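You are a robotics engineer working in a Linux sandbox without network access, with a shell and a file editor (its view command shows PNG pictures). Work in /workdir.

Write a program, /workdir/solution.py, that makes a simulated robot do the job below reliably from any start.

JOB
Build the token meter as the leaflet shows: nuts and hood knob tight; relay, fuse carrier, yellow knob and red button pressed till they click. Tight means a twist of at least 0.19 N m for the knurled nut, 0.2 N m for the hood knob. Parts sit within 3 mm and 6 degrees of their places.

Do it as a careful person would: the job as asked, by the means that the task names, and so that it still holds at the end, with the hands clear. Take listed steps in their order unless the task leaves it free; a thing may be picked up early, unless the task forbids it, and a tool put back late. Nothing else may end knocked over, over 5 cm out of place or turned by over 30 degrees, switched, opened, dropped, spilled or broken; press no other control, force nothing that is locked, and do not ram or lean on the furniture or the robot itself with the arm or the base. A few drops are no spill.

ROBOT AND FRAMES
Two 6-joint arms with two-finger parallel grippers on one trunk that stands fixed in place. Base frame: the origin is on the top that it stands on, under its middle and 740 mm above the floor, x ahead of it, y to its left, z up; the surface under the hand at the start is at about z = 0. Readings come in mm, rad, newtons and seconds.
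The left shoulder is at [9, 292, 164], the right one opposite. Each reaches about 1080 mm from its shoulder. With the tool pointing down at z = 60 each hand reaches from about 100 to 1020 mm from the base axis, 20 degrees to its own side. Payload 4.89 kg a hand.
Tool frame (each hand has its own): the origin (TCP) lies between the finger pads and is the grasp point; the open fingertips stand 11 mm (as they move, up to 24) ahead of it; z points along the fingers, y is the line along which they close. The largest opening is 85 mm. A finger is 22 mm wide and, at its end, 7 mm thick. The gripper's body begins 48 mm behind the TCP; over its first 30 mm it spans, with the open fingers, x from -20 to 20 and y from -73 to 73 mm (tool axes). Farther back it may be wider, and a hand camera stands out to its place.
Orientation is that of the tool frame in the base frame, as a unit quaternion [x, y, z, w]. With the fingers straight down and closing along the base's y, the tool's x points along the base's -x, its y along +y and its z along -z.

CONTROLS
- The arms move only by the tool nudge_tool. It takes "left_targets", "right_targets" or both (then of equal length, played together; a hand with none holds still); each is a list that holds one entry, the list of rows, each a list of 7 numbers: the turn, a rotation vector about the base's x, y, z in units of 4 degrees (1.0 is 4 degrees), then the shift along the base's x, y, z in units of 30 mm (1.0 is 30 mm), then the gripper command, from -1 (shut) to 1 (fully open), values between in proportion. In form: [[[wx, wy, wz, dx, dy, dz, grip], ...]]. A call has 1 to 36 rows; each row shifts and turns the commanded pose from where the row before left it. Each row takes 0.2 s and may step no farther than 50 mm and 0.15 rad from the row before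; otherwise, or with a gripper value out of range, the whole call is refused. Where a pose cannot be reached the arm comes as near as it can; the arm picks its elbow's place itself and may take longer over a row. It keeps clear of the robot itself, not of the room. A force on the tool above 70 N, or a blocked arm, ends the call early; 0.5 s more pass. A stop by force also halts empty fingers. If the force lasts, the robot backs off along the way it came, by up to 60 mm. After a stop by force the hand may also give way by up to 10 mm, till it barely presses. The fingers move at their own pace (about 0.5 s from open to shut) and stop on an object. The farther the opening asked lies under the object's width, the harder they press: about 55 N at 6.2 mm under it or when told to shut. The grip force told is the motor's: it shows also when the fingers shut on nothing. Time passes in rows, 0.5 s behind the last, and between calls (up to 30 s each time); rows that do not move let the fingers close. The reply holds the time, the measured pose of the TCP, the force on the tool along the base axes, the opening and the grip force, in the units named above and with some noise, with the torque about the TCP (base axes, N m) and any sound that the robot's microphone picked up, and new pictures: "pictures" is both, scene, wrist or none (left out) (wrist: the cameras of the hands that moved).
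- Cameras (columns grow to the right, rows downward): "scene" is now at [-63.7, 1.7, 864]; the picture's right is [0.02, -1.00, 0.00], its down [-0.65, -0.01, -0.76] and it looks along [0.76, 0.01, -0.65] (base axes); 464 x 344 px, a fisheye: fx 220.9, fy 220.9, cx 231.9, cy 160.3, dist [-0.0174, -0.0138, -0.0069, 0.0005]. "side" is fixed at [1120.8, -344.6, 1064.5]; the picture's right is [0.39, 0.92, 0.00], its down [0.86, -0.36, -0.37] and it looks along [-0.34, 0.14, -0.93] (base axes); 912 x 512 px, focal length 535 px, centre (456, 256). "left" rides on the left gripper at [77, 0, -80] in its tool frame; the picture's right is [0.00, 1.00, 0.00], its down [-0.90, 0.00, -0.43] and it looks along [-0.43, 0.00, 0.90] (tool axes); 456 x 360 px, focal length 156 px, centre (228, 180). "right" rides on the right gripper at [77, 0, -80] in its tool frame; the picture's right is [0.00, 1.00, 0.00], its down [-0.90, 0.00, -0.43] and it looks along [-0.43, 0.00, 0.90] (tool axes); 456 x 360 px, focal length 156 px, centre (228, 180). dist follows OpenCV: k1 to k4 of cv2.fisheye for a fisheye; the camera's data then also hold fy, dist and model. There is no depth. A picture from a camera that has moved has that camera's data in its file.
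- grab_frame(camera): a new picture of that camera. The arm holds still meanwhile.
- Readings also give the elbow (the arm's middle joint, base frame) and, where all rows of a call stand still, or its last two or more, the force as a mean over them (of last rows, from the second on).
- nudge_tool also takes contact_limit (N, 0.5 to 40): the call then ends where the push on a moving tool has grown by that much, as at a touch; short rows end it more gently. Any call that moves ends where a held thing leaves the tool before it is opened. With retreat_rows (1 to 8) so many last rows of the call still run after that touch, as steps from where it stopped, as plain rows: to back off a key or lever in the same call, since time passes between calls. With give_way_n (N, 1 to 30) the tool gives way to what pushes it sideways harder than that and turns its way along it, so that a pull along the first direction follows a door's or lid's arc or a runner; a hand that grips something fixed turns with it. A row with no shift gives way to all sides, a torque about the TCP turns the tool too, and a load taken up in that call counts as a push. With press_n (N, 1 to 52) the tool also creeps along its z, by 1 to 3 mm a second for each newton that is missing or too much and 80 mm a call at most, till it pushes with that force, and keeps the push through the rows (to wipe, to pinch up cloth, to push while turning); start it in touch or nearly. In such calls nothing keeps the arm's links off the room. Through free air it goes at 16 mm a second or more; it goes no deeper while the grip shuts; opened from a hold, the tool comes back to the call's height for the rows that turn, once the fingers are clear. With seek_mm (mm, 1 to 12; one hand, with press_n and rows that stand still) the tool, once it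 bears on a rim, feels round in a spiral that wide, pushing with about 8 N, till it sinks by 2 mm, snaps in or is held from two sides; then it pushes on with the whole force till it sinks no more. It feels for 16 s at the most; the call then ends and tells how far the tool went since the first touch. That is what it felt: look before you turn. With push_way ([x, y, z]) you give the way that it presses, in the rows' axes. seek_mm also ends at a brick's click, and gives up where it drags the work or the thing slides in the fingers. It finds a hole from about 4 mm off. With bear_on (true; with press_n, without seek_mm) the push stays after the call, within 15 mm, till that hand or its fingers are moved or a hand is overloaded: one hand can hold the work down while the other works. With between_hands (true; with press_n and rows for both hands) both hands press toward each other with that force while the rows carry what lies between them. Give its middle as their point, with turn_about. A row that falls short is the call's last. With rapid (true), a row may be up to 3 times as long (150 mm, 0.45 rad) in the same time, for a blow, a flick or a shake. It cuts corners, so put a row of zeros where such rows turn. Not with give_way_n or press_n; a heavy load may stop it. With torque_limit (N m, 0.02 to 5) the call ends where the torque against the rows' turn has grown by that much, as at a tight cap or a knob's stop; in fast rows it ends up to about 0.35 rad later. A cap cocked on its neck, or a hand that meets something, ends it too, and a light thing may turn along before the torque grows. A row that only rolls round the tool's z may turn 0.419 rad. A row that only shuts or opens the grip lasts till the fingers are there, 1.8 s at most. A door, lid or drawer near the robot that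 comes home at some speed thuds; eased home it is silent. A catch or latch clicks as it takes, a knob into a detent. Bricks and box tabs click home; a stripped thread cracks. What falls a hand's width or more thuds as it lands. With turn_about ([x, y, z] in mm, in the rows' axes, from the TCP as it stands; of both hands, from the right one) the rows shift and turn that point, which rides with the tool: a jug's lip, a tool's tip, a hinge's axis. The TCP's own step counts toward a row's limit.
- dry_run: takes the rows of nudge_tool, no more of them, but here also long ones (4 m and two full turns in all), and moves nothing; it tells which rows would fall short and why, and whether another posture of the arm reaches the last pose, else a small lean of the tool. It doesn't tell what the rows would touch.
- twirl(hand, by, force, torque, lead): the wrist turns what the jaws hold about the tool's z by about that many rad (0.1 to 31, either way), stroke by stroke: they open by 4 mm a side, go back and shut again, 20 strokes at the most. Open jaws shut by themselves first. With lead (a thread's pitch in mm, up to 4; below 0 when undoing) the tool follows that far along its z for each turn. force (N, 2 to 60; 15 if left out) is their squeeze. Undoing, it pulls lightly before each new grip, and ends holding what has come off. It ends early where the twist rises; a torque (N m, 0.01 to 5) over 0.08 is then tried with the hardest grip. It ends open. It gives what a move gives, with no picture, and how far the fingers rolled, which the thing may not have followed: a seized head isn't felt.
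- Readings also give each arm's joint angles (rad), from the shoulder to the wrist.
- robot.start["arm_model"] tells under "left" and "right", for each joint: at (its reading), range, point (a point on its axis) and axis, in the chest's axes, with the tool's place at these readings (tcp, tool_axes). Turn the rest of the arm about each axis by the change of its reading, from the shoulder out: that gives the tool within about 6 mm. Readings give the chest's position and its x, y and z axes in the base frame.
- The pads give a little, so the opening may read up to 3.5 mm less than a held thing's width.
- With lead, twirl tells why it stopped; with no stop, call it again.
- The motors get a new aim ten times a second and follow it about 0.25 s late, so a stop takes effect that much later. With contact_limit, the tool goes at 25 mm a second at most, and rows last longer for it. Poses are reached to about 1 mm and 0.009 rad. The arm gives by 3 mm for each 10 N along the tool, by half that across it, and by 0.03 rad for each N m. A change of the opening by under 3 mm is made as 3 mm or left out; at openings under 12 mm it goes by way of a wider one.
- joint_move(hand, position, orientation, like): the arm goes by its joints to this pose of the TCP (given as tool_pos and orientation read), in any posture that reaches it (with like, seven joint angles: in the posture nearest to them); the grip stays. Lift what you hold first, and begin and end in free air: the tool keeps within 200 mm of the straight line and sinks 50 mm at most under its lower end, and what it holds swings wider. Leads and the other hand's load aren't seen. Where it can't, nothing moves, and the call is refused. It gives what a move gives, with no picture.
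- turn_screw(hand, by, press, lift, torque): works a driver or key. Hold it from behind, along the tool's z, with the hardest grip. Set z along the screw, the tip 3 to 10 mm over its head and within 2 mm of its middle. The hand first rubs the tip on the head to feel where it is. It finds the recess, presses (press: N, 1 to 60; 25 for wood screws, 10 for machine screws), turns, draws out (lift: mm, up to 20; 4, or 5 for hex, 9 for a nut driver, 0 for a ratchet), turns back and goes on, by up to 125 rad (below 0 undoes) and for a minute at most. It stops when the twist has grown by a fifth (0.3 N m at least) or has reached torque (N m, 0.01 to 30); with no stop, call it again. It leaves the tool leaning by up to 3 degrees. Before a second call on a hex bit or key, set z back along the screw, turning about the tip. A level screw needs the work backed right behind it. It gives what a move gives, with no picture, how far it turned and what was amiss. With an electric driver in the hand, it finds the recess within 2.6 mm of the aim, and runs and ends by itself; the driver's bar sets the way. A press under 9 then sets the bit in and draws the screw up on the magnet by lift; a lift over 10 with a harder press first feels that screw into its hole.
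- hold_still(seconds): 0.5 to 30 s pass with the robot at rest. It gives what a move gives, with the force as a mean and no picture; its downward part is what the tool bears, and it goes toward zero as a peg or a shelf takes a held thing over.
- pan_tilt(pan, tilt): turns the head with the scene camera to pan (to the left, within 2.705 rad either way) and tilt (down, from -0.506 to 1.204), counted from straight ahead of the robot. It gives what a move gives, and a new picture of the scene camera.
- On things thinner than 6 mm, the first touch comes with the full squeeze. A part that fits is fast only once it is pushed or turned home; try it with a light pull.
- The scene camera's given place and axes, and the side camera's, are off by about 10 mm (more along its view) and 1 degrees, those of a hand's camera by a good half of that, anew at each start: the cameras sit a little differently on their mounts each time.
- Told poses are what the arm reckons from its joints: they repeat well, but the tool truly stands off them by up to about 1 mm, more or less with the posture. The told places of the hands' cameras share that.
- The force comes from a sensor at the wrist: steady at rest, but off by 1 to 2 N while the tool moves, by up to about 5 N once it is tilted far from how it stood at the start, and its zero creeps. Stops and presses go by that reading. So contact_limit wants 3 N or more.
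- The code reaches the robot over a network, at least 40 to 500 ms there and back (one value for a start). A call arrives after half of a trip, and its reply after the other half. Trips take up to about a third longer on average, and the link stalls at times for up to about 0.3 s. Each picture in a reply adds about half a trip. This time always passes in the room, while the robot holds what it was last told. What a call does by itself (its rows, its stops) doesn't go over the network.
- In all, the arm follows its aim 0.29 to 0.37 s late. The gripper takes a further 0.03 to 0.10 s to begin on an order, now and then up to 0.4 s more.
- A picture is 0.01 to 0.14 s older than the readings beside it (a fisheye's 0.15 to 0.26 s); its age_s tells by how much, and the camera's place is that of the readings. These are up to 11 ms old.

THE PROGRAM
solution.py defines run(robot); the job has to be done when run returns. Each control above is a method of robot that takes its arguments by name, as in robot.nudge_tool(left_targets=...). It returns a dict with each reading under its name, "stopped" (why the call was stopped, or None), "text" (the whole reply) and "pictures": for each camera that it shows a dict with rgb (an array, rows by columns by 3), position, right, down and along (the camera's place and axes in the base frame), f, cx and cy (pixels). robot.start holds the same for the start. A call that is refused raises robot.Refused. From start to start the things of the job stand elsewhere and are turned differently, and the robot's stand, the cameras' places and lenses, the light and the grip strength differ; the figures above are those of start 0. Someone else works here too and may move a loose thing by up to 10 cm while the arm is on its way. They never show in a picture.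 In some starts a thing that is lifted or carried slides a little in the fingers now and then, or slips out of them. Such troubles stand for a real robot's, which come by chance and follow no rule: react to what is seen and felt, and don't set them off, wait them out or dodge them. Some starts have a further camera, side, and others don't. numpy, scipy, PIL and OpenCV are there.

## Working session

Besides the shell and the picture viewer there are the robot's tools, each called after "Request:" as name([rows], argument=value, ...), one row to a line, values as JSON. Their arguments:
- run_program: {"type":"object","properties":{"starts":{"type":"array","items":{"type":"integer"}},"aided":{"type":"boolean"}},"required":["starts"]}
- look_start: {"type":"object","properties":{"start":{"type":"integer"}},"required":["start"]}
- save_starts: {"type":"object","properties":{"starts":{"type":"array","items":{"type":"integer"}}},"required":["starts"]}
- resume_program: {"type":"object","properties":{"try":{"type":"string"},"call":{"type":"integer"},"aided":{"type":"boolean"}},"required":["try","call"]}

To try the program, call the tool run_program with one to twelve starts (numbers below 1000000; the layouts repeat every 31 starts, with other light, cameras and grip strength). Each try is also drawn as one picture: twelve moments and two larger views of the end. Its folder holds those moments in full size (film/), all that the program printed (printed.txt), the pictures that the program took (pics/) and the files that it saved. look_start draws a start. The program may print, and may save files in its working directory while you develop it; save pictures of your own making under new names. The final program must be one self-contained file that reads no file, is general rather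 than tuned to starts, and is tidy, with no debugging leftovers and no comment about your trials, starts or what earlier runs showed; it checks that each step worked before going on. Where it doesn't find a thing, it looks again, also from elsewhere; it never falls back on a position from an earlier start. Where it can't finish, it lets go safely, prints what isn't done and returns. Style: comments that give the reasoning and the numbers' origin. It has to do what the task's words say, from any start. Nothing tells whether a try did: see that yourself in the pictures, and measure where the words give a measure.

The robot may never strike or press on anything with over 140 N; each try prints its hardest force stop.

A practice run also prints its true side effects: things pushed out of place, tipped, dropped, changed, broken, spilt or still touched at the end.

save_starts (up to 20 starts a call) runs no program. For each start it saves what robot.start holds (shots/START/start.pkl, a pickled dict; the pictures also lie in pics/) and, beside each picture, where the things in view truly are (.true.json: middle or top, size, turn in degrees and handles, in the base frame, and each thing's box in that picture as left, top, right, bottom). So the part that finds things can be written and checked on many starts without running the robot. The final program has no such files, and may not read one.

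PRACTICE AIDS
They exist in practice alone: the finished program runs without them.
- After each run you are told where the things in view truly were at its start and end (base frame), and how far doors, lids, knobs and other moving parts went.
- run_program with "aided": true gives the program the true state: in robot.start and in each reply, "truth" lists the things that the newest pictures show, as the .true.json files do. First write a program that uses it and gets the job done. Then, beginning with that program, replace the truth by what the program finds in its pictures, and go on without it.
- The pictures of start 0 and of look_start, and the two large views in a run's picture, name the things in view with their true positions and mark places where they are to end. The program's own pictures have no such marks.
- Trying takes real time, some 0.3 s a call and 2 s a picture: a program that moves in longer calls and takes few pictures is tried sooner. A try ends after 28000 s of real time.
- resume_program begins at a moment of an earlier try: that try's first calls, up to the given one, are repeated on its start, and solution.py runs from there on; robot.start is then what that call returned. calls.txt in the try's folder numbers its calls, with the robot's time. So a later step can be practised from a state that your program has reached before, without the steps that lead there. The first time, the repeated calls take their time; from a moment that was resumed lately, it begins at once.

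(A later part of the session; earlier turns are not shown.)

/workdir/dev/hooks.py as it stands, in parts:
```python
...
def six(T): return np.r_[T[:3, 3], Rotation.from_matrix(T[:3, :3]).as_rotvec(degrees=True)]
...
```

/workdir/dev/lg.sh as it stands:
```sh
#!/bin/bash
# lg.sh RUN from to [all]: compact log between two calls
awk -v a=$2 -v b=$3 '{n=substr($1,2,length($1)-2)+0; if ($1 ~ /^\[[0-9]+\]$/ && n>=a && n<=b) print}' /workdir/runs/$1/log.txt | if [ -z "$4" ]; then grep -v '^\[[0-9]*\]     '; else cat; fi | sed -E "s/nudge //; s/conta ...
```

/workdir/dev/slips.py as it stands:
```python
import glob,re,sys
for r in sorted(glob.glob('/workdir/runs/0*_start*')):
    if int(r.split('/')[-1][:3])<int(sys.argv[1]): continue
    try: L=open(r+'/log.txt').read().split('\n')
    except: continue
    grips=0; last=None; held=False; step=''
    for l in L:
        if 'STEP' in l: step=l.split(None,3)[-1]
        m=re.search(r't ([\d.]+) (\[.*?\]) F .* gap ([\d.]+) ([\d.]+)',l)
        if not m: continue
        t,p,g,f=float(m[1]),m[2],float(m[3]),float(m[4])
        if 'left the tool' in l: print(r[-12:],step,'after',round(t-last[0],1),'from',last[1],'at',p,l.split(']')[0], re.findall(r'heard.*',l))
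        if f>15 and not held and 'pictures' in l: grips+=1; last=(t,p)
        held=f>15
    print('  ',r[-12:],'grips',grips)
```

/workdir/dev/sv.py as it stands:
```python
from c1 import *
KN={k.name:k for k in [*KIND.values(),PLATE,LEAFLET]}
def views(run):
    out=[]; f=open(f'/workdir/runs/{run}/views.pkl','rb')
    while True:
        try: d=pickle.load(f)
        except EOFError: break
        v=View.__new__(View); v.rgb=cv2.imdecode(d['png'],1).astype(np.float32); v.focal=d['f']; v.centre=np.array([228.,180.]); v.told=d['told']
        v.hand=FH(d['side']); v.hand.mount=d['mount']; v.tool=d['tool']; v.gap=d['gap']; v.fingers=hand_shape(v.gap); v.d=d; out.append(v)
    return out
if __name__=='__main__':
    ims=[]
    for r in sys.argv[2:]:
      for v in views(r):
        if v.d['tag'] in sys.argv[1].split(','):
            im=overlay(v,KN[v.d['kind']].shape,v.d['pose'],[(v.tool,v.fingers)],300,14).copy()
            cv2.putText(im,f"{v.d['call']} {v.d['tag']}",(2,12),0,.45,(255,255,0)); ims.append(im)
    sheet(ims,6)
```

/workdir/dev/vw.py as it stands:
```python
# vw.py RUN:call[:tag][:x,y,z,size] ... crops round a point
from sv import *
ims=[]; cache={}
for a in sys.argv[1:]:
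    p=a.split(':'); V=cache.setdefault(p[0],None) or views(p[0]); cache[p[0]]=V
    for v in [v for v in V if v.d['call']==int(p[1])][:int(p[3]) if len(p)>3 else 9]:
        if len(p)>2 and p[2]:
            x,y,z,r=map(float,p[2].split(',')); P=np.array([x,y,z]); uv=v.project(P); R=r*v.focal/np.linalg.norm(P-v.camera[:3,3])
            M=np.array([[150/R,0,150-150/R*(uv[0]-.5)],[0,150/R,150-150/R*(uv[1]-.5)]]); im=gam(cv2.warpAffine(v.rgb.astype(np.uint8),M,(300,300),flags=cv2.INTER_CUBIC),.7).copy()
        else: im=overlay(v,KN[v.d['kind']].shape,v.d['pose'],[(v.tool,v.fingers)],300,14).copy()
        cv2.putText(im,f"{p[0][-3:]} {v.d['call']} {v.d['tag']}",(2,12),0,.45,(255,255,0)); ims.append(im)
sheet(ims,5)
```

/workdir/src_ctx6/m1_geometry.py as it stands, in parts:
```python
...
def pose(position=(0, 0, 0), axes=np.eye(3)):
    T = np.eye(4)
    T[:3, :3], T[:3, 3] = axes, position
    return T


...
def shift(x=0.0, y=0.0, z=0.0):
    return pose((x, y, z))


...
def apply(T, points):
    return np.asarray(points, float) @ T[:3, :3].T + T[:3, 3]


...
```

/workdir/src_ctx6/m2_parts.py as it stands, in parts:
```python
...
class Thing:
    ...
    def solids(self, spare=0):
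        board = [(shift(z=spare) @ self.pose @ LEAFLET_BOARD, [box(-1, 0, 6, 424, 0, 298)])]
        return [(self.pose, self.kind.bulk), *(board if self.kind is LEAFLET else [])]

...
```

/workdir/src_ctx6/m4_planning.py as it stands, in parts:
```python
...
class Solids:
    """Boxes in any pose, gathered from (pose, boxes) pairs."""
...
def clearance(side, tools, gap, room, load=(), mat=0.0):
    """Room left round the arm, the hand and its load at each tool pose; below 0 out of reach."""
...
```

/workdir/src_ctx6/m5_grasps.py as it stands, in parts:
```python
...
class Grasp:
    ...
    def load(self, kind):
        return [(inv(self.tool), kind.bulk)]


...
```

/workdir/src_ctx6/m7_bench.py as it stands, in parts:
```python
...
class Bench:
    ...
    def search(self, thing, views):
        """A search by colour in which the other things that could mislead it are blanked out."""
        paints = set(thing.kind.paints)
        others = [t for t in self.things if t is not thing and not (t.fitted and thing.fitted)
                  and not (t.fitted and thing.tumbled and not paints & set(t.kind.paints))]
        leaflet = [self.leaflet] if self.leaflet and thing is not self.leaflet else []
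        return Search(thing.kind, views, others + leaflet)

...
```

```bash
cd /workdir && sed -i "s/if f>15 and not held and 'pictures' in l: grips+=1; last=(t,p)/if f>15 and not held: grips+='pictures' in l; last=(t,p)/" dev/slips.py && python3 dev/slips.py 16 | grep -v "grips 0"
```

```text
s/016_start0 cash cup after 2.4 from [716.3, -526.0, 36.1] at [716.4, -525.9, 75.8] [262 []
/016_start11 relay after 8.0 from [1006.0, -414.6, 28.2] at [730.6, -375.6, 143.5] [65 ["heard: thud']"]
/016_start11 token track after 4.0 from [848.4, -368.3, 23.9] at [846.7, -364.2, 136.1] [123 []
s/016_start5 timer board after 3.9 from [692.9, -493.3, 36.0] at [692.5, -493.1, 148.8] [35 []
s/016_start9 fuse carrier after 33.9 from [819.9, -459.8, 43.7] at [805.9, -641.0, 84.6] [91 []
019_start100 relay after 2.5 from [818.7, -371.2, 43.7] at [818.9, -371.3, 83.6] [110 []
019_start100 fuse carrier after 3.9 from [762.6, -358.5, 27.2] at [766.6, -360.3, 62.7] [144 []
019_start100 knurled nut after 14.1 from [763.4, -65.5, 69.1] at [764.9, -66.2, 110.3] [677 []
019_start100 knurled nut after 4.5 from [765.2, -49.2, 67.3] at [680.5, -68.2, 84.7] [711 []
019_start100 knurled nut after 5.1 from [718.8, -136.5, 68.1] at [671.3, -99.2, 75.9] [749 []
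   019_start100 grips 30
   019_start101 grips 32
019_start102 fuse carrier after 12.8 from [850.2, -458.5, 40.2] at [827.8, -157.7, 67.8] [202 []
019_start102 fuse carrier after 6.1 from [916.0, -224.3, 25.7] at [940.1, -310.3, 39.4] [214 []
019_start102 fuse carrier after 2.0 from [830.3, -154.8, 49.3] at [830.1, -154.7, 71.5] [348 []
   019_start102 grips 31
020_start103 knurled nut after 3.1 from [842.7, 4.0, 30.7] at [842.3, 3.8, 70.8] [396 []
   020_start103 grips 21
020_start104 relay after 5.4 from [763.0, -355.2, 25.0] at [759.0, -378.7, 81.1] [89 []
020_start104 relay after 4.4 from [816.4, -351.0, 44.5] at [789.3, -314.0, 59.3] [108 []
020_start104 fuse carrier after 4.8 from [954.7, -285.0, 27.7] at [891.8, -292.2, 78.8] [154 ["heard: thud']"]
   020_start104 grips 27
020_start105 transformer after 7.7 from [879.8, -340.5, 34.2] at [827.0, -242.8, 69.8] [43 []
   020_start105 grips 27
020_start106 timer board after 4.3 from [744.9, -412.2, 35.1] at [728.3, -399.6, 114.9] [64 []
   020_start106 grips 38
   020_start107 grips 27
020_start108 gauge rail after 2.6 from [845.0, -323.5, 26.0] at [844.5, -323.5, 67.0] [342 []
020_start108 gauge rail after 5.2 from [667.5, -194.8, 26.4] at [757.2, -107.9, 83.3] [848 []
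   020_start108 grips 20
```

```bash
cd /workdir && dev/lg.sh 020_start103 215 245 all; grep -A12 "^\[231\]" runs/020_start103/text.txt | cut -c1-260 | head -24
```

```text
[215] r 18 t 793.3 [789.4, -339.7, 50.7] F [0.7, 1.0, 0.1] gap 24.0 55.9 
[216] r 11 {'cl': 4} t 796.1 [788.9, -339.7, 38.1] F [0.3, 1.2, 1.3] gap 24.0 55.8 TOUCH 
[216] set down -0.04
[217] r 2 t 797.9 [788.8, -339.7, 38.1] F [0.2, 0.9, 0.6] gap 31.6 0.0 
[218] r 12 t 801.5 [789.2, -339.8, 94.5] F [0.5, 0.3, -0.6] gap 31.6 0.1 
[219] r 8 {pic} t 804.3 [834.4, -339.2, 179.8] F [-0.1, 1.0, 0.1] gap 85.2 0.0 
[219] recognise fuse carrier 1.64 [-0.76 -0.03 0. 0. 0. -1. ]
[219] plan fuse carrier right 45 12.0 False [ 789.36 -339.6 30. -174.27 45.07 -0. ] [ 692.5 -412.99 12. 29.58 110.4 110.4 ]
[220] r 30 {pic} t 812.6 [756.9, -394.7, 48.5] F [-0.9, 0.5, 2.5] gap 85.2 0.2 
[220] close [-0.46 -0.5 0. -0. 0. 0.35] 0.74
[221] r 4 {pic} t 814.8 [781.7, -350.8, 67.7] F [-0.1, 0.3, 2.0] gap 42.0 0.2 
[221] above [-0.01 -0.1 0.01 0. -0. -0.18] 0.69
[222] r 1 t 816.4 [781.6, -350.9, 67.6] F [-0.1, 0.3, 2.2] gap 21.9 0.1 
[223] r 1 t 817.8 [781.7, -351.1, 67.6] F [0.0, 0.8, 2.2] gap 21.9 0.0 
[224] r 1 t 819.2 [782.6, -352.0, 67.7] F [-0.1, 0.9, 2.2] gap 21.9 0.0 
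[225] r 1 t 820.5 [782.0, -351.2, 67.9] F [-0.3, 0.5, 1.7] gap 21.9 0.0 
[226] r 20 {'cl': 5} t 825.7 [782.4, -351.4, 28.1] F [-0.2, 0.8, 3.1] gap 21.9 0.0 
[227] r 2 {pic} t 827.6 [782.4, -351.5, 28.1] F [-0.2, 1.2, 2.9] gap 12.1 56.0 
[228] r 8 {'cl': 8} t 830.6 [782.0, -351.2, 68.0] F [0.0, 0.2, 1.9] gap 12.1 55.8 
[229] r 36 t 838.9 [691.8, -411.1, 41.3] F [0.2, 0.7, 3.3] gap 12.1 55.6 
[230] r 1 t 840.3 [691.7, -411.1, 41.2] F [0.1, 1.1, 3.1] gap 12.1 55.8 
[231] r 12 {'cl': 4} t 841.7 [691.8, -411.1, 41.2] F [0.0, 1.0, 3.5] gap 12.1 55.4 TOUCH 
[231] set down 14.82
[232] r 3 t 843.5 [691.6, -411.1, 70.9] F [-0.1, 1.6, 2.0] gap 12.1 56.3 
[232] TROUBLE something lies where the fuse carrier was to be set down
[233] r 26 {'cl': 4} t 847.9 [692.1, -411.3, 41.2] F [-0.3, 1.0, 3.1] gap 12.1 55.5 TOUCH 
[234] r 2 t 849.9 [692.1, -411.3, 41.2] F [0.0, 1.1, 2.8] gap 19.6 0.1 
[235] r 11 t 853.2 [691.8, -411.1, 94.9] F [-0.1, 0.2, 1.2] gap 19.6 0.0 
[236] r 10 {'cl': 15} t 856.4 [692.1, -411.6, 144.7] F [-0.3, 1.0, 1.9] gap 19.6 0.1 
[237] r 15 {pic} t 860.6 [828.0, -150.9, 180.4] F [0.4, 0.1, -0.4] gap 84.8 0.0 
[238] r 17 {pic} t 865.4 [783.2, -139.3, 120.4] F [0.8, 0.7, 0.8] gap 84.8 0.1 
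[239] r 32 {pic} t 873.3 [783.0, -163.5, 120.3] F [0.9, 0.7, 0.7] gap 84.8 0.1 
[240] r 36 t 882.0 [744.0, -131.1, 138.2] F [-0.2, 1.1, -0.3] gap 84.8 0.1 
[241] r 6 {pic} t 884.4 [739.6, -127.2, 140.2] F [1.3, 0.5, -0.3] gap 84.8 0.0 
[241] meter [-0.09 0.02 -0.01 0.1 ] 0.81
[241] meter [ 0.12 -0.08 0.11 0.01 -0.07 0.14 -0.01 0. -0.15 -0. ] 0.8
[242] r 27 {pic} t 892.1 [741.6, -402.7, 180.0] F [0.8, 0.9, 0.4] gap 84.8 0.1 
[243] r 17 {pic} t 896.9 [697.2, -390.9, 120.4] F [1.3, 1.8, 0.2] gap 84.8 0.0 
[244] r 32 {pic} t 904.7 [697.3, -414.5, 120.1] F [0.5, 1.7, 0.2] gap 84.8 0.1 
[244] find fuse carrier [1.94, 1.94, 1.72, 1.16] [ 690.64 -413.46 12.72 -88.35 22.92 -23.26]
[244] recover fuse carrier 1.94 [ 698.02 -400.51 0.6 -0.54 0.22 60.58] [ 0. -1. 0.]
[245] r 17 {pic} t 910.9 [741.9, -402.7, 180.1] F [0.0, 0.3, 0.1] gap 84.8 0.0 
[245] recognise fuse carrier 1.64 [0.34 0.72 0.29 0.43 1.34 0.34]
[245] plan fuse carrier right 45 12.0 False [ 691.08 -413.38 12. -87.64 24.1 -24.1 ] [ 790. -310. 0. 0. 0. 0.]
[231] nudge_tool {'contact_limit': 4} time_s: 841.7
left_tool_pos: [498.5, 449.7, 380.1]
left_orientation: [0.002, 1.0, -0.001, 0.002]
left_ft_force: [0.5, 0.0, -0.5]
left_moment: [0.02, 0.04, -0.02]
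left_finger_gap: 85.2
left_grip_force: 0.1
left_joint angles: [-0.379, -0.171, 0.0, 1.642, 1.473, 1.567, -0.384]
left_elbow: [-5.1, 387.1, 582.8]
right_tool_pos: [691.8, -411.1, 41.2]
right_orientation: [-0.46, 0.8, 0.192, 0.334]
right_ft_force: [0.0, 1.0, 3.5]
right_moment: [-0.25, 0.1, -0.07]
```

```bash
cd /workdir && dev/lg.sh 020_start103 386 420 | cut -c1-200; ls runs/020_start103/film | head -20; tail -5 runs/020_start103/calls.txt
```

```text
[386] recognise knurled nut 1.7 [1.73 0.27 0.05 0. 0. 0.01]
[386] plan knurled nut left 0 24.8 False [843.79 3.84 -0.01 0. 0. -2.99] [670. -70. 0. 0. 0. 180.]
[388] close [-1.5 0.32 -0.01 0. 0. 0.01] 0.79
[389] above [ 0.18 0.09 -0.02 0. 0. 0.01] 0.86
[396] resync (1.806923629034754, 0.4477788068794372)
[396] TROUBLE the part slipped out of the left hand
[403] meter [ 0. -0.12 -0.07 0.1 ] 0.79
[403] meter [ 0.34 -0.04 0.07 -0.02 -0.15 0.11 0. 0. -0.16 -0. ] 0.8
[406] find knurled nut [1.19, 1.16, 1.16, 1.15] [843.28 -25.98 11.66 -21.15 -83.18 -24.59]
[406] recover knurled nut 1.19 [835.94 -21.59 -0.03 6.26 -2.98 150.35] [1. 0. 0.]
[407] recognise knurled nut 0.86 [ 0.75 -1.32 0.22 -12.11 -5.1 0.41]
[407] find knurled nut [0.91, 0.0] [836.38 -8.16 12.4 66.04 -71.3 66.04]
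[409] recognise knurled nut 1.2 [ 0.75 0.29 -0.23 0.88 -5.01 0.99]
[409] TROUBLE no hand can bring the knurled nut to its place
[414] meter [-0.09 0.04 0.01 -0.04] 0.81
[414] meter [-0.28 -0.13 -0.07 -0.01 0.1 -0.14 -0.03 -0.01 0.19 -0. ] 0.81
[415] recognise knurled nut 0.75 [ 0. -1.41 -1.37 1.92 -0. 0. ]
[415] find knurled nut [1.31, 0.0] [836.9 -6.5 12.4 66.31 -71.14 66.31]
[415] TROUBLE no hand can bring the knurled nut to its place
[416] resync (8.0006873840865, 0.4287603524180107)
[420] meter [-0.01 -0. -0.02 0.09] 0.81
[420] meter [ 0.23 0.16 0.1 0.02 -0.15 0.23 0.08 0.02 -0.26 -0. ] 0.81
00_0s.png
01_63s.png
02_140s.png
03_198s.png
04_278s.png
05_396s.png
06_547s.png
07_757s.png
08_1048s.png
09_1224s.png
10_1433s.png
11_1657s.png
442 1632.8 s nudge_tool
443 1641.4 s nudge_tool
444 1643.9 s nudge_tool
445 1647.5 s nudge_tool
446 1656.7 s nudge_tool
```

```bash
cd /workdir && grep -A26 "^\[231\]" runs/020_start103/text.txt | cut -c1-420 | tail -14; grep -A26 "^\[233\]" runs/020_start103/text.txt | grep -i "stopped"; grep -c "" runs/020_start103/text.txt; grep -h "stopped in row" runs/020_start10*/text.txt | sed -E 's/[0-9.]+/N/g' | sort | uniq -c | sort -rn
```

```text
right_finger_gap: 12.1
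right_grip_force: 55.4
right_joint angles: [-0.492, 0.545, 0.0, 1.979, 2.559, 0.78, -1.522]
right_elbow: [257.0, -518.0, 528.0]
right joints allow a turn about the tool's z of: [4.538, -1.396]
chest position: [-0.0, 0.0, 164.0]
chest axes: [[1.0, 0.0, 0.0], [0.0, 1.0, 0.0], [0.0, 0.0, 1.0]]
head pan, tilt: [-0.033, 0.997]
stopped in row 2 (right hand): the force on the tool changed by as much as was asked; the commanded pose now lies on the row's line, as far along as the tool got
[232] nudge_tool {} time_s: 843.5
left_tool_pos: [498.5, 449.7, 380.0]
left_orientation: [0.002, 1.0, -0.001, 0.002]
left_ft_force: [0.6, -0.1, -0.7]
left_moment: [0.03, 0.07, -0.01]
stopped in row 17 (right hand): the force on the tool changed by as much as was asked; the commanded pose now lies on the row's line, as far along as the tool got
9819
    348 stopped in row N (right hand): the force on the tool changed by as much as was asked; the commanded pose now lies on the row's line, as far along as the tool got
     14 stopped in row N (left hand): the force on the tool changed by as much as was asked; the commanded pose now lies on the row's line, as far along as the tool got
     11 stopped in row N (right hand): the torque grew by the amount asked; the commanded pose is now the measured one
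      7 stopped in row N (right hand): the held thing left the tool; the commanded pose is now the measured one
      1 stopped in row N (left hand): the held thing left the tool; the commanded pose is now the measured one
```

```bash
cd /workdir/dev && export OMP_NUM_THREADS=1 OPENBLAS_NUM_THREADS=1 && python3 vw.py 020_start103:389 020_start103:404:836,-15,12,40 020_start103:406:836,-15,12,40 020_start103:407:836,-15,12,40 020_start103:409:836,-15,12,40 020_start103:415:836,-15,12,40
```

```text
(no output)
```

View /workdir/pics/m.png

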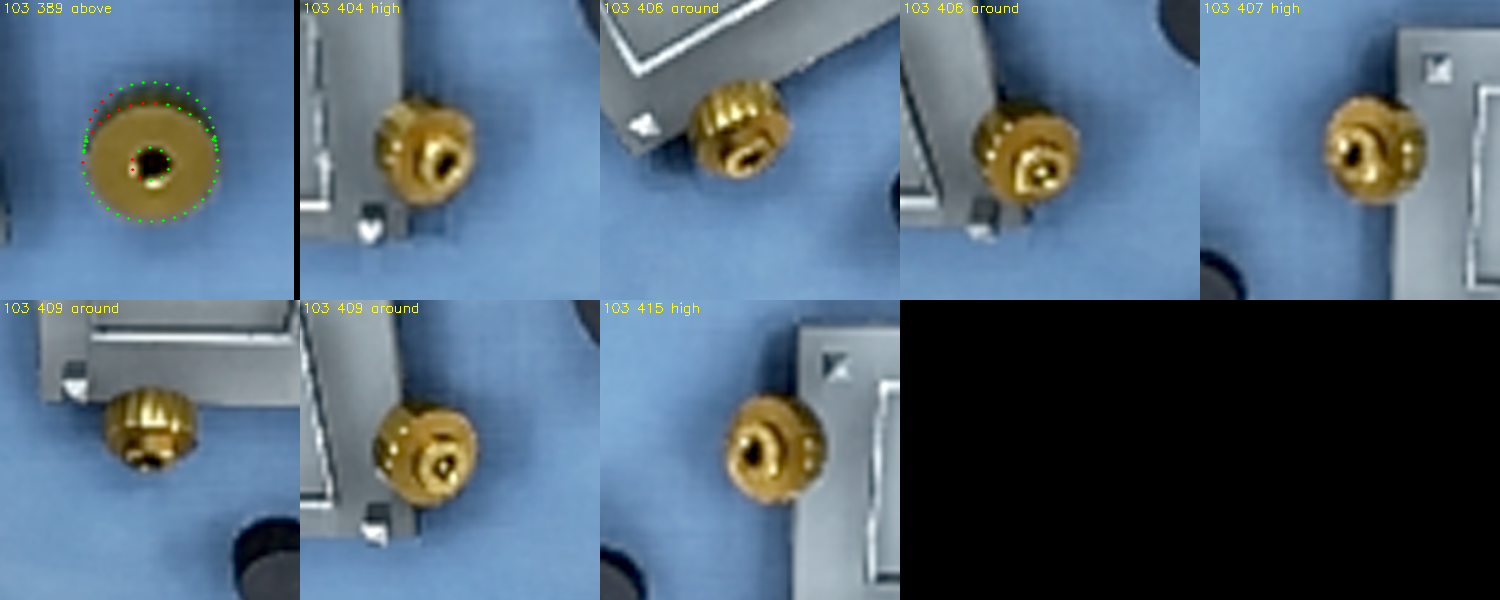

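```bash
cd /workdir/dev && cat > x2.py <<'E'
from sv import *
f=open('/workdir/runs/020_start103/state.pkl','rb'); S=[]
while True:
    try: S.append(pickle.load(f))
    except EOFError: break
st=[s for s in S if s['k']==3][0]
for n,T,fi,u in st['things']: print(n,six(T))
print(six(st['leaflet']))
T=pose([691.8,-411.1,41.2],Rotation.from_quat([-0.46,0.8,0.192,0.334]).as_matrix())
print(apply(T,[(100,21,-82),(100,-21,-82),(100,21,-118),(100,-21,-118),(0,73,-60),(0,-73,-60)]))
for n,P,fi,u in st['things']+[('leaflet',st['leaflet'],0,0)]:
    room=Solids(Thing(KN[n],P).solids()); print(n,clearance('right',[T,shift(z=-15)@T],12,room,mat=-100))
E
python3 x2.py
```

```text
hood [618.86 229.72   0.03   0.     0.   -43.9 ]
back plate [ 784.88 -150.82   -0.25    0.01    0.     89.97]
cash cup [ 891.69 -450.17   -0.07    0.     -0.    122.32]
token track [ 897.76 -323.57   -0.24   -0.     -0.     -1.89]
timer board [ 744.9  -219.9    15.75    0.01    0.     90.04]
track cover [ 949.41 -200.96   -0.17   -0.     -0.     59.14]
transformer [ 826.7  -240.4     7.74   -0.      0.01  -90.19]
relay [ 826.96 -195.88    7.75   -0.      0.01  -89.74]
hood knob [794.83  27.13  -0.07  -0.     0.    -9.  ]
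yellow knob [ 802.88 -413.81    0.02    0.      0.     12.  ]
knurled nut [842.05   3.66  -0.06  -0.    -0.    -3.  ]
knurled nut [912.09  28.59  -0.08  -0.    -0.     7.5 ]
fuse carrier [651.84 -59.35   5.93 -27.51  86.91  27.51]
red button [862.37 105.57  -0.04   0.    -0.    -4.5 ]
gauge rail [ 718.29 -341.76    0.      0.     -0.     12.55]
magnet [ 747.14 -454.74   -0.02    0.     -0.     -6.  ]
[ 522.18 -208.48    0.02   -0.      0.02   -1.55]
[[ 608.95 -511.69   27.76]
 [ 645.24 -532.82   27.76]
 [ 596.07 -533.82   53.07]
 [ 632.36 -554.95   53.07]
 [ 607.25 -411.24   83.38]
 [ 733.42 -484.69   83.4 ]]
hood [111.64  96.64]
back plate [110.63  96.64]
cash cup [108.96  96.64]
token track [111.64  96.64]
timer board [111.64  96.64]
track cover [111.64  96.64]
transformer [111.64  96.64]
relay [111.64  96.64]
hood knob [111.64  96.64]
yellow knob [69.14 68.3 ]
knurled nut [111.64  96.64]
knurled nut [111.64  96.64]
fuse carrier [111.64  96.64]
red button [111.64  96.64]
gauge rail [37.09 32.37]
magnet [29.28 23.23]
leaflet [14.06  6.57]
```

```bash
cd /workdir && for s in 105 106 107; do echo == $s; grep -E "stroke|twist " runs/020_start$s/log.txt | grep -E "True|twist" | cut -c1-60 | tr '\n' ';'; echo; done; python3 - <<'E'
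import glob,re,collections
P=collections.defaultdict(list); G=collections.defaultdict(list); S=collections.defaultdict(list); Z=collections.defaultdict(list)
for r in sorted(glob.glob('/workdir/runs/0[12][90]_start10*')):
    step='';w=None;last=None
    for l in open(r+'/log.txt'):
        if 'STEP' in l: step=l.split(None,3)[-1].strip()
        m=re.search(r'lowered (\d+) \[\s*(\S+)\s+(\S+)\s+(\S+?)\s*\]',l)
        if m: last=(int(m[1]),float(m[4]))
        elif last and not l.split(']')[1].startswith('    '): P[step].append(f'{last[0]}:{last[1]:.1f}'); last=None
        m=re.search(r'plan (.*) (left|right) (\S+) (\S+) (True|False)',l)
        if m: w=(m[1],float(m[4]))
        m=re.search(r"2 \{'pictures'.* gap ([\d.]+) ([\d.]+)",l)
        if m and w: G[w[0]].append(round(float(m[1])-w[1],1)); w=None
        m=re.search(r'slide ([\d.]+) \[(.*)\]',l)
        if m:
            a=list(map(int,m[2].split())); S[step].append(round(max(a[11:14])/float(m[1]),2))
for n,D in (('probes',P),('gap',G),('still',S)):
    print(n)
    for k,v in D.items(): print('  ',k,*(sorted(v) if n!='probes' else v))
E
```

```text
== 105
[441] stroke 65.99 True -1.08 -0.17;[442] twist 68.17 0.19;[443] twist 70.85 0.16;[444] twist 73.93 0.28;[445] twist 76.69 0.31;[513] stroke 62.8 True 0.14 -0.15;[514] twist 65.07 0.19;[515] twist 67.99 0.23;[516] twist 70.75 0.29;[675] stroke 53.02 True -0.36 -0.13;[676] twist 55.38 0.17;[677] twist 58.06 0.17;[678] twist 61.06 0.12;[679] twist 63.98 0.27;[680] twist 67.06 0.31;
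== 106
[543] stroke 55.11 True -0.49 -0.13;[544] twist 57.54 0.14;[545] twist 60.3 0.18;[546] twist 63.14 0.21;[547] twist 66.38 0.23;[548] twist 69.13 0.25;[549] twist 72.21 0.31;[628] stroke 57.12 True -0.01 -0.12;[629] twist 58.98 0.13;[630] twist 61.9 0.17;[631] twist 65.14 0.16;[632] twist 67.9 0.23;[633] twist 70.82 0.28;[634] twist 73.65 0.32;[834] stroke 59.0 True -0.15 -0.15;[835] twist 61.19 0.15;[836] twist 64.02 0.14;[837] twist 66.94 0.24;[838] twist 69.78 0.27;[839] twist 72.62 0.34;
== 107
[431] stroke 56.83 True -0.71 -0.1;[432] twist 59.59 0.16;[433] twist 62.42 0.18;[434] twist 65.26 0.19;[435] twist 68.1 0.3;[619] stroke 63.02 True -0.91 -0.08;[620] twist 65.61 0.16;[621] twist 68.53 0.15;[622] twist 71.37 0.22;[623] twist 74.29 0.25;[624] twist 77.38 0.32;[791] stroke 59.8 True -0.09 -0.08;[792] twist 61.99 0.15;[793] twist 65.15 0.17;[794] twist 67.91 0.26;[795] twist 70.91 0.34;
probes
   transformer 0:0.1 0:-0.3 0:-0.5 1:0.5 0:-0.4 0:-0.1 0:-0.2 0:1.8 0:-0.2
   timer board 0:0.6 0:-0.3 0:-0.5 0:0.1 0:-0.1 13:0.0 0:0.4 0:-0.0 0:-0.1
   relay 0:7.2 0:7.6 0:6.8 0:7.9 0:7.3 0:0.2 0:7.8 0:7.9 0:7.1 0:0.1 0:6.7 0:0.1 0:7.0 0:6.9
   fuse carrier 0:8.8 0:-0.1 0:0.3 0:0.0 0:0.1 0:7.9 0:-0.4 0:-0.0 0:7.3 0:7.4 0:8.1 0:8.9 0:8.0 0:7.8 0:5.7 0:0.3 0:7.9
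   token track 0:-0.5 0:-0.1 0:-0.2 0:-0.1 0:-0.1 0:-0.2 0:0.1
   magnet 18:-0.7 0:0.0 0:-0.1 0:0.2 0:-0.0 7:-0.6 13:-0.5
   gauge rail 0:-0.2 0:0.2 0:-0.3 3:0.1 0:-0.7 0:-0.4 25:7.9 25:8.0 25:8.1
   track cover 0:-0.1 0:0.0 0:-0.0 1:0.2 0:-0.6 4:-0.1
   knurled nut 0:5.2 0:5.5 0:5.3 0:5.5 0:4.9 1:6.1 0:5.5 0:6.0 0:5.3 20:5.1
   cash cup 0:-0.4 0:0.1 0:0.8 2:-0.1
   hood 25:5.1 0:0.6 0:0.1 0:0.6
   hood knob 0:5.6 1:5.8 3:5.9
   red button 0:4.5 15:1.4 1:6.6
   yellow knob 8:9.3 0:1.1 4:1.0
gap
   transformer -0.2 0.0 0.0 0.0 0.0 0.0 0.0 0.0 0.0 0.0 0.1 0.1 30.0 48.8 48.8 49.2
   timer board 0.9 0.9 1.0 1.0 1.0 1.0 1.0 1.0 1.0 1.0 1.0 1.0
   relay -7.6 -0.2 -0.2 -0.1 -0.1 -0.1 -0.1 0.0 0.0 0.0 0.0 0.0 0.0 0.0 0.0 0.0 0.0 0.0 0.0 0.0 0.0 0.0 0.0 0.0 0.0 0.0 0.0 0.0 0.0 0.0 0.1 0.1 0.1 30.1 30.4 53.1 59.1 65.1 65.2 65.2 65.2
   fuse carrier -0.1 -0.1 -0.1 -0.1 0.0 0.0 0.0 0.0 0.0 0.0 0.0 0.0 0.0 0.0 0.0 0.0 0.0 0.0 0.0 0.0 0.0 0.0 0.0 0.0 0.0 0.0 0.0 0.0 0.0 0.0 0.0 0.0 0.0 0.0 0.0 0.0 0.0 0.0 0.0 0.0 0.0 0.0 0.0 0.0 0.0 0.0 0.0 0.0 0.0 0.0 0.0 0.1 0.1 0.1 0.1 0.1 0.1 0.2 0.2 0.2 0.4 0.8 0.8 0.9 0.9 0.9 0.9 29.6 29.6 30.0 30.0 30.0 30.4 61.1 61.1 61.1 61.2 61.2 61.2 73.1 73.1 73.2 73.3
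   token track -0.1 0.0 0.0 0.0 0.0 0.0 0.4 30.3 43.1 43.2
   magnet -0.4 -0.4 -0.1 -0.1 0.0 0.0 0.0 0.1 0.1 29.5
   gauge rail -1.2 -1.2 -1.2 -1.2 -0.8 0.0 0.0 0.0 0.0 0.0 0.1 0.1 0.1 0.2 73.1 73.3
   track cover 0.0 0.0 0.0 0.0 0.0 0.0 0.0 0.1 0.1 0.1 0.1 0.2 0.2
   knurled nut -0.9 -0.9 -0.8 -0.5 -0.5 -0.4 -0.4 -0.4 -0.3 -0.3 -0.3 -0.3 -0.3 0.0 0.0 0.0 0.0 0.0 0.0 0.2 30.5 30.5 60.0
   cash cup -4.4 -0.1 0.0 0.0 0.0 0.0 0.2 0.8
   hood knob -0.7 -0.1 -0.1 -0.1 0.1 0.3 58.5
   red button -0.4 -0.4 -0.4 -0.4 -0.4 0.1 67.1
   hood 0.0 0.0 0.1 0.1
   yellow knob -0.5 0.0 0.4 0.4 60.4
still
   transformer 0.68 0.68 0.69 0.7 0.71 0.8 0.82 0.89 0.89
   timer board 0.47 0.55 0.59 0.6 0.63 0.68 0.8 0.82 0.87
   relay 0.55 0.61 0.63 0.71 0.72 0.77 0.78 0.89 0.93 0.98 0.99 1.0 1.0 1.01
   fuse carrier 0.61 0.65 0.66 0.73 0.74 0.75 0.88 0.88 0.93 0.93 0.96 0.98 0.98 0.99 0.99 0.99 0.99
   token track 0.23 0.73 0.83 0.83 0.85 0.93 0.97 0.98
   magnet 0.75 0.77 0.92 0.92 0.93 0.99 1.0
   gauge rail 0.5 0.5 0.82 0.88 0.88 0.91 0.96 0.98 0.99
   track cover 0.71 0.77 0.78 0.82 0.87 0.9
   knurled nut 0.52 0.8 0.8 0.85 0.87 0.9 0.9 0.91 0.95 0.98
   cash cup 0.11 0.14 0.69 0.7 0.71 0.79
   hood 0.35 0.86 0.88 0.95
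   hood knob 0.84 0.88 0.9
   red button 0.93 0.94 0.98
   yellow knob 0.64 0.84 0.9
```

```bash
cd /workdir && python3 - <<'E'
import glob,re,collections
for r in sorted(glob.glob('/workdir/runs/0[12][90]_start10*')):
    step='';seq=[];ctx=[]
    for l in open(r+'/log.txt'):
        if l.split(']')[1].startswith('    ') if ']' in l else True: continue
        if 'STEP' in l: step=l.split(None,3)[-1].strip()
        m=re.search(r'lowered (\d+) \[\s*(\S+)\s+(\S+)\s+(\S+?)\s*\]',l)
        if m: seq.append(tuple(round(float(x),1) for x in m.groups()[1:])); continue
        if len(seq)>3 and not (step=='gauge rail' and len(seq)>20):
            print(r[-12:],step,len(seq),seq[:3],'..',seq[-1]); print('     ',*[c.strip()[:100]+' |' for c in ctx[-5:] if 'plan' not in c])
        if seq: seq=[]
        ctx.append(re.sub(' +',' ',l))
E
```

```text
019_start100 magnet 19 [(0.3, 0.0, 6.7), (1.2, -0.3, 6.4), (0.6, 0.8, 6.4)] .. (1.8, -1.2, -0.7)
      [233] close [ 0.1 0.03 -0.01 0. -0. 0.01] 0.78 | [234] above [-0.29 0.01 -0.03 -0. -0. 0.01] 0.76 | [241] slide 18.57 [ 3 3 6 4 2 2 1 0 1 3 2 5 17 3 8 4 3 3 2 4 3 0 2 1 3] | [241] meter [0.25 0.28 0.03 0.29] 0.76 |
020_start104 hood 26 [(-0.2, 0.1, 5.2), (0.8, -0.2, 5.3), (-0.4, -1.3, 5.4)] .. (0.4, -1.0, 5.1)
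      [569] recognise hood 2.36 [-0.26 0.02 -0.12 -0. -0. -0. ] | [571] close [-0.52 -0.64 0.24 0. 0.01 -0.01] 0.93 | [572] above [-0.09 0.32 -0.01 -0.01 0.01 0.08] 0.92 | [581] slide 224.07 [19 14 10 16 14 27 50 66 30 34 52 78 22 27 13 28 20 17 22 22 24 23 26 19 11] |
020_start105 timer board 14 [(-1.1, 0.3, 6.5), (-1.3, -0.4, 6.0), (-0.9, 0.1, 6.6)] .. (-1.6, 0.1, 0.0)
      [83] close [-0.54 -0.3 -0.02 0. -0. -0.38] 0.82 | [84] above [ 0.19 -0.02 0.01 0. -0. 0. ] 0.84 | [92] slide 159.12 [ 14 11 13 8 5 11 20 9 7 6 15 53 101 39 36 8 8 9 22 6 10 10 6 6 10] | [92] meter [ 0.74 -0.32 -0.01 0.12] 0.53 |
020_start105 gauge rail 4 [(-0.3, -0.4, 6.8), (0.0, 1.3, 7.4), (0.0, -0.5, 6.7)] .. (-0.7, 0.6, 0.1)
      [311] close [-0.61 0.3 -0.01 -0. -0. 0.12] 0.87 | [312] above [-0.12 -0.28 -0.01 0. 0. 0.36] 0.86 | [319] slide 30.46 [ 3 5 5 9 5 15 10 8 8 6 6 2 30 11 10 2 8 9 6 10 9 1 3 6 9] | [319] meter [-0.33 -0.09 0.04 -0.11] 0.7 | [319] part token track [-0.07 -0.18 -0.19] 0.91 |
020_start105 yellow knob 9 [(-0.3, 0.7, 11.9), (-0.1, -1.1, 13.0), (0.8, 0.0, 13.1)] .. (-0.9, 1.1, 9.3)
      [708] close [-0.04 -0.22 -0. -0. 0. 0. ] 0.82 | [709] above [-0. 0.1 -0.01 -0. -0. 0. ] 0.86 | [715] slide 27.35 [ 5 3 4 5 4 4 3 4 2 1 5 8 23 10 2 1 1 3 1 3 3 2 7 4 6] | [715] meter [ 0.16 0.25 -0.12 -0.04] 0.73 |
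020_start106 red button 16 [(-0.5, 0.4, 13.4), (1.4, -0.4, 10.6), (-0.5, -0.7, 13.3)] .. (2.0, -0.4, 1.4)
      [844] close [-0.54 -0.16 0. 0. -0. 0. ] 0.69 | [845] above [-0.19 0.09 -0.01 -0. -0. 0. ] 0.67 | [852] slide 22.41 [ 3 3 5 4 2 2 4 3 5 6 3 5 21 3 1 0 0 0 0 0 0 3 7 2 8] | [852] meter [-0.19 0.89 -0.01 -0.27] 0.84 |
020_start107 magnet 8 [(-0.5, -0.0, 6.5), (0.8, 0.1, 6.4), (-0.3, 1.4, 6.5)] .. (1.1, -0.8, -0.6)
      [233] close [ 0.5 -0.09 -0.01 -0. -0. 0.01] 0.82 | [234] above [-0.04 0.12 -0.01 -0. -0. 0.01] 0.82 | [241] slide 14.12 [ 0 3 1 0 0 0 0 0 1 1 3 1 13 5 1 2 1 2 1 1 1 4 5 5 3] | [241] meter [ 0.15 -0.01 0.09 0.36] 0.69 | [241] part token track [ 0.55 -0.27 -0.09] 0.91 |
020_start107 track cover 5 [(0.3, -0.1, 3.8), (-1.6, -0.2, 15.8), (-0.6, 0.9, 15.7)] .. (0.6, 1.5, -0.1)
      [330] close [-0.12 -0.19 0.03 0. -0. -0.16] 0.91 | [331] above [ 0.03 -0.01 0.07 0. -0. 0. ] 0.95 | [339] slide 60.85 [ 6 12 29 4 5 6 4 4 4 7 12 26 43 18 7 4 4 1 5 13 5 14 2 20 13] | [339] meter [-0.01 -0.15 -0.05 0.24] 0.72 |
020_start107 knurled nut 21 [(0.1, 0.6, 11.5), (0.2, -0.7, 10.6), (-1.1, 0.4, 11.5)] .. (0.7, -1.1, 5.1)
      [456] close [-0.04 0.03 -0.01 -0. -0. 0.01] 0.85 | [457] above [ 0.07 0.09 0. -0. -0. 0.01] 0.88 | [463] slide 31.41 [ 2 4 8 8 3 8 10 3 2 2 1 15 25 10 1 1 1 1 4 3 4 3 6 4 1] | [463] meter [ 0.19 0.74 -0.08 0.37] 0.64 |
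020_start107 hood knob 4 [(0.2, -0.5, 11.7), (-0.4, 0.8, 11.7), (-1.3, -0.1, 12.0)] .. (0.8, 0.8, 5.9)
      [718] close [ 0.89 0.53 -0.01 -0. 0. 0.01] 0.74 | [719] above [-0.13 0.2 -0.02 0. 0. 0.02] 0.75 | [728] slide 23.3 [ 2 0 0 0 0 1 1 0 1 2 2 4 21 7 1 1 2 0 0 0 0 1 7 4 4] | [728] meter [-0.27 0.37 -0.06 0.27] 0.87 |
020_start107 yellow knob 5 [(0.8, 0.4, 10.6), (-0.9, 0.7, 12.8), (0.9, 0.3, 10.3)] .. (0.6, 1.1, 1.0)
      [827] close [ 0.04 0.19 0.01 0. -0. -0.01] 0.83 | [828] above [ 0.01 -0.04 0.01 0. -0. -0.01] 0.89 | [833] slide 34.45 [ 5 4 4 5 3 2 5 4 4 3 7 8 31 11 7 3 1 2 3 2 2 4 7 7 12] | [833] meter [ 0.34 0.74 -0.09 0.24] 0.79 |
020_start108 magnet 14 [(-0.6, -0.1, 6.8), (1.0, 0.4, 6.7), (0.0, -0.8, 6.7)] .. (0.4, 1.1, -0.5)
      [246] close [ 0.45 -0.55 -0.01 -0. -0. 0.01] 0.75 | [247] above [-0.05 -0.03 -0.02 0. -0. 0.01] 0.78 | [254] slide 13.11 [ 4 3 3 2 3 2 3 4 1 3 4 1 13 4 2 5 2 4 4 2 4 2 4 7 6] | [254] meter [-0.06 0.29 0.12 0.06] 0.73 | [254] part token track [ 0.22 -0.16 0.02] 0.91 |
```

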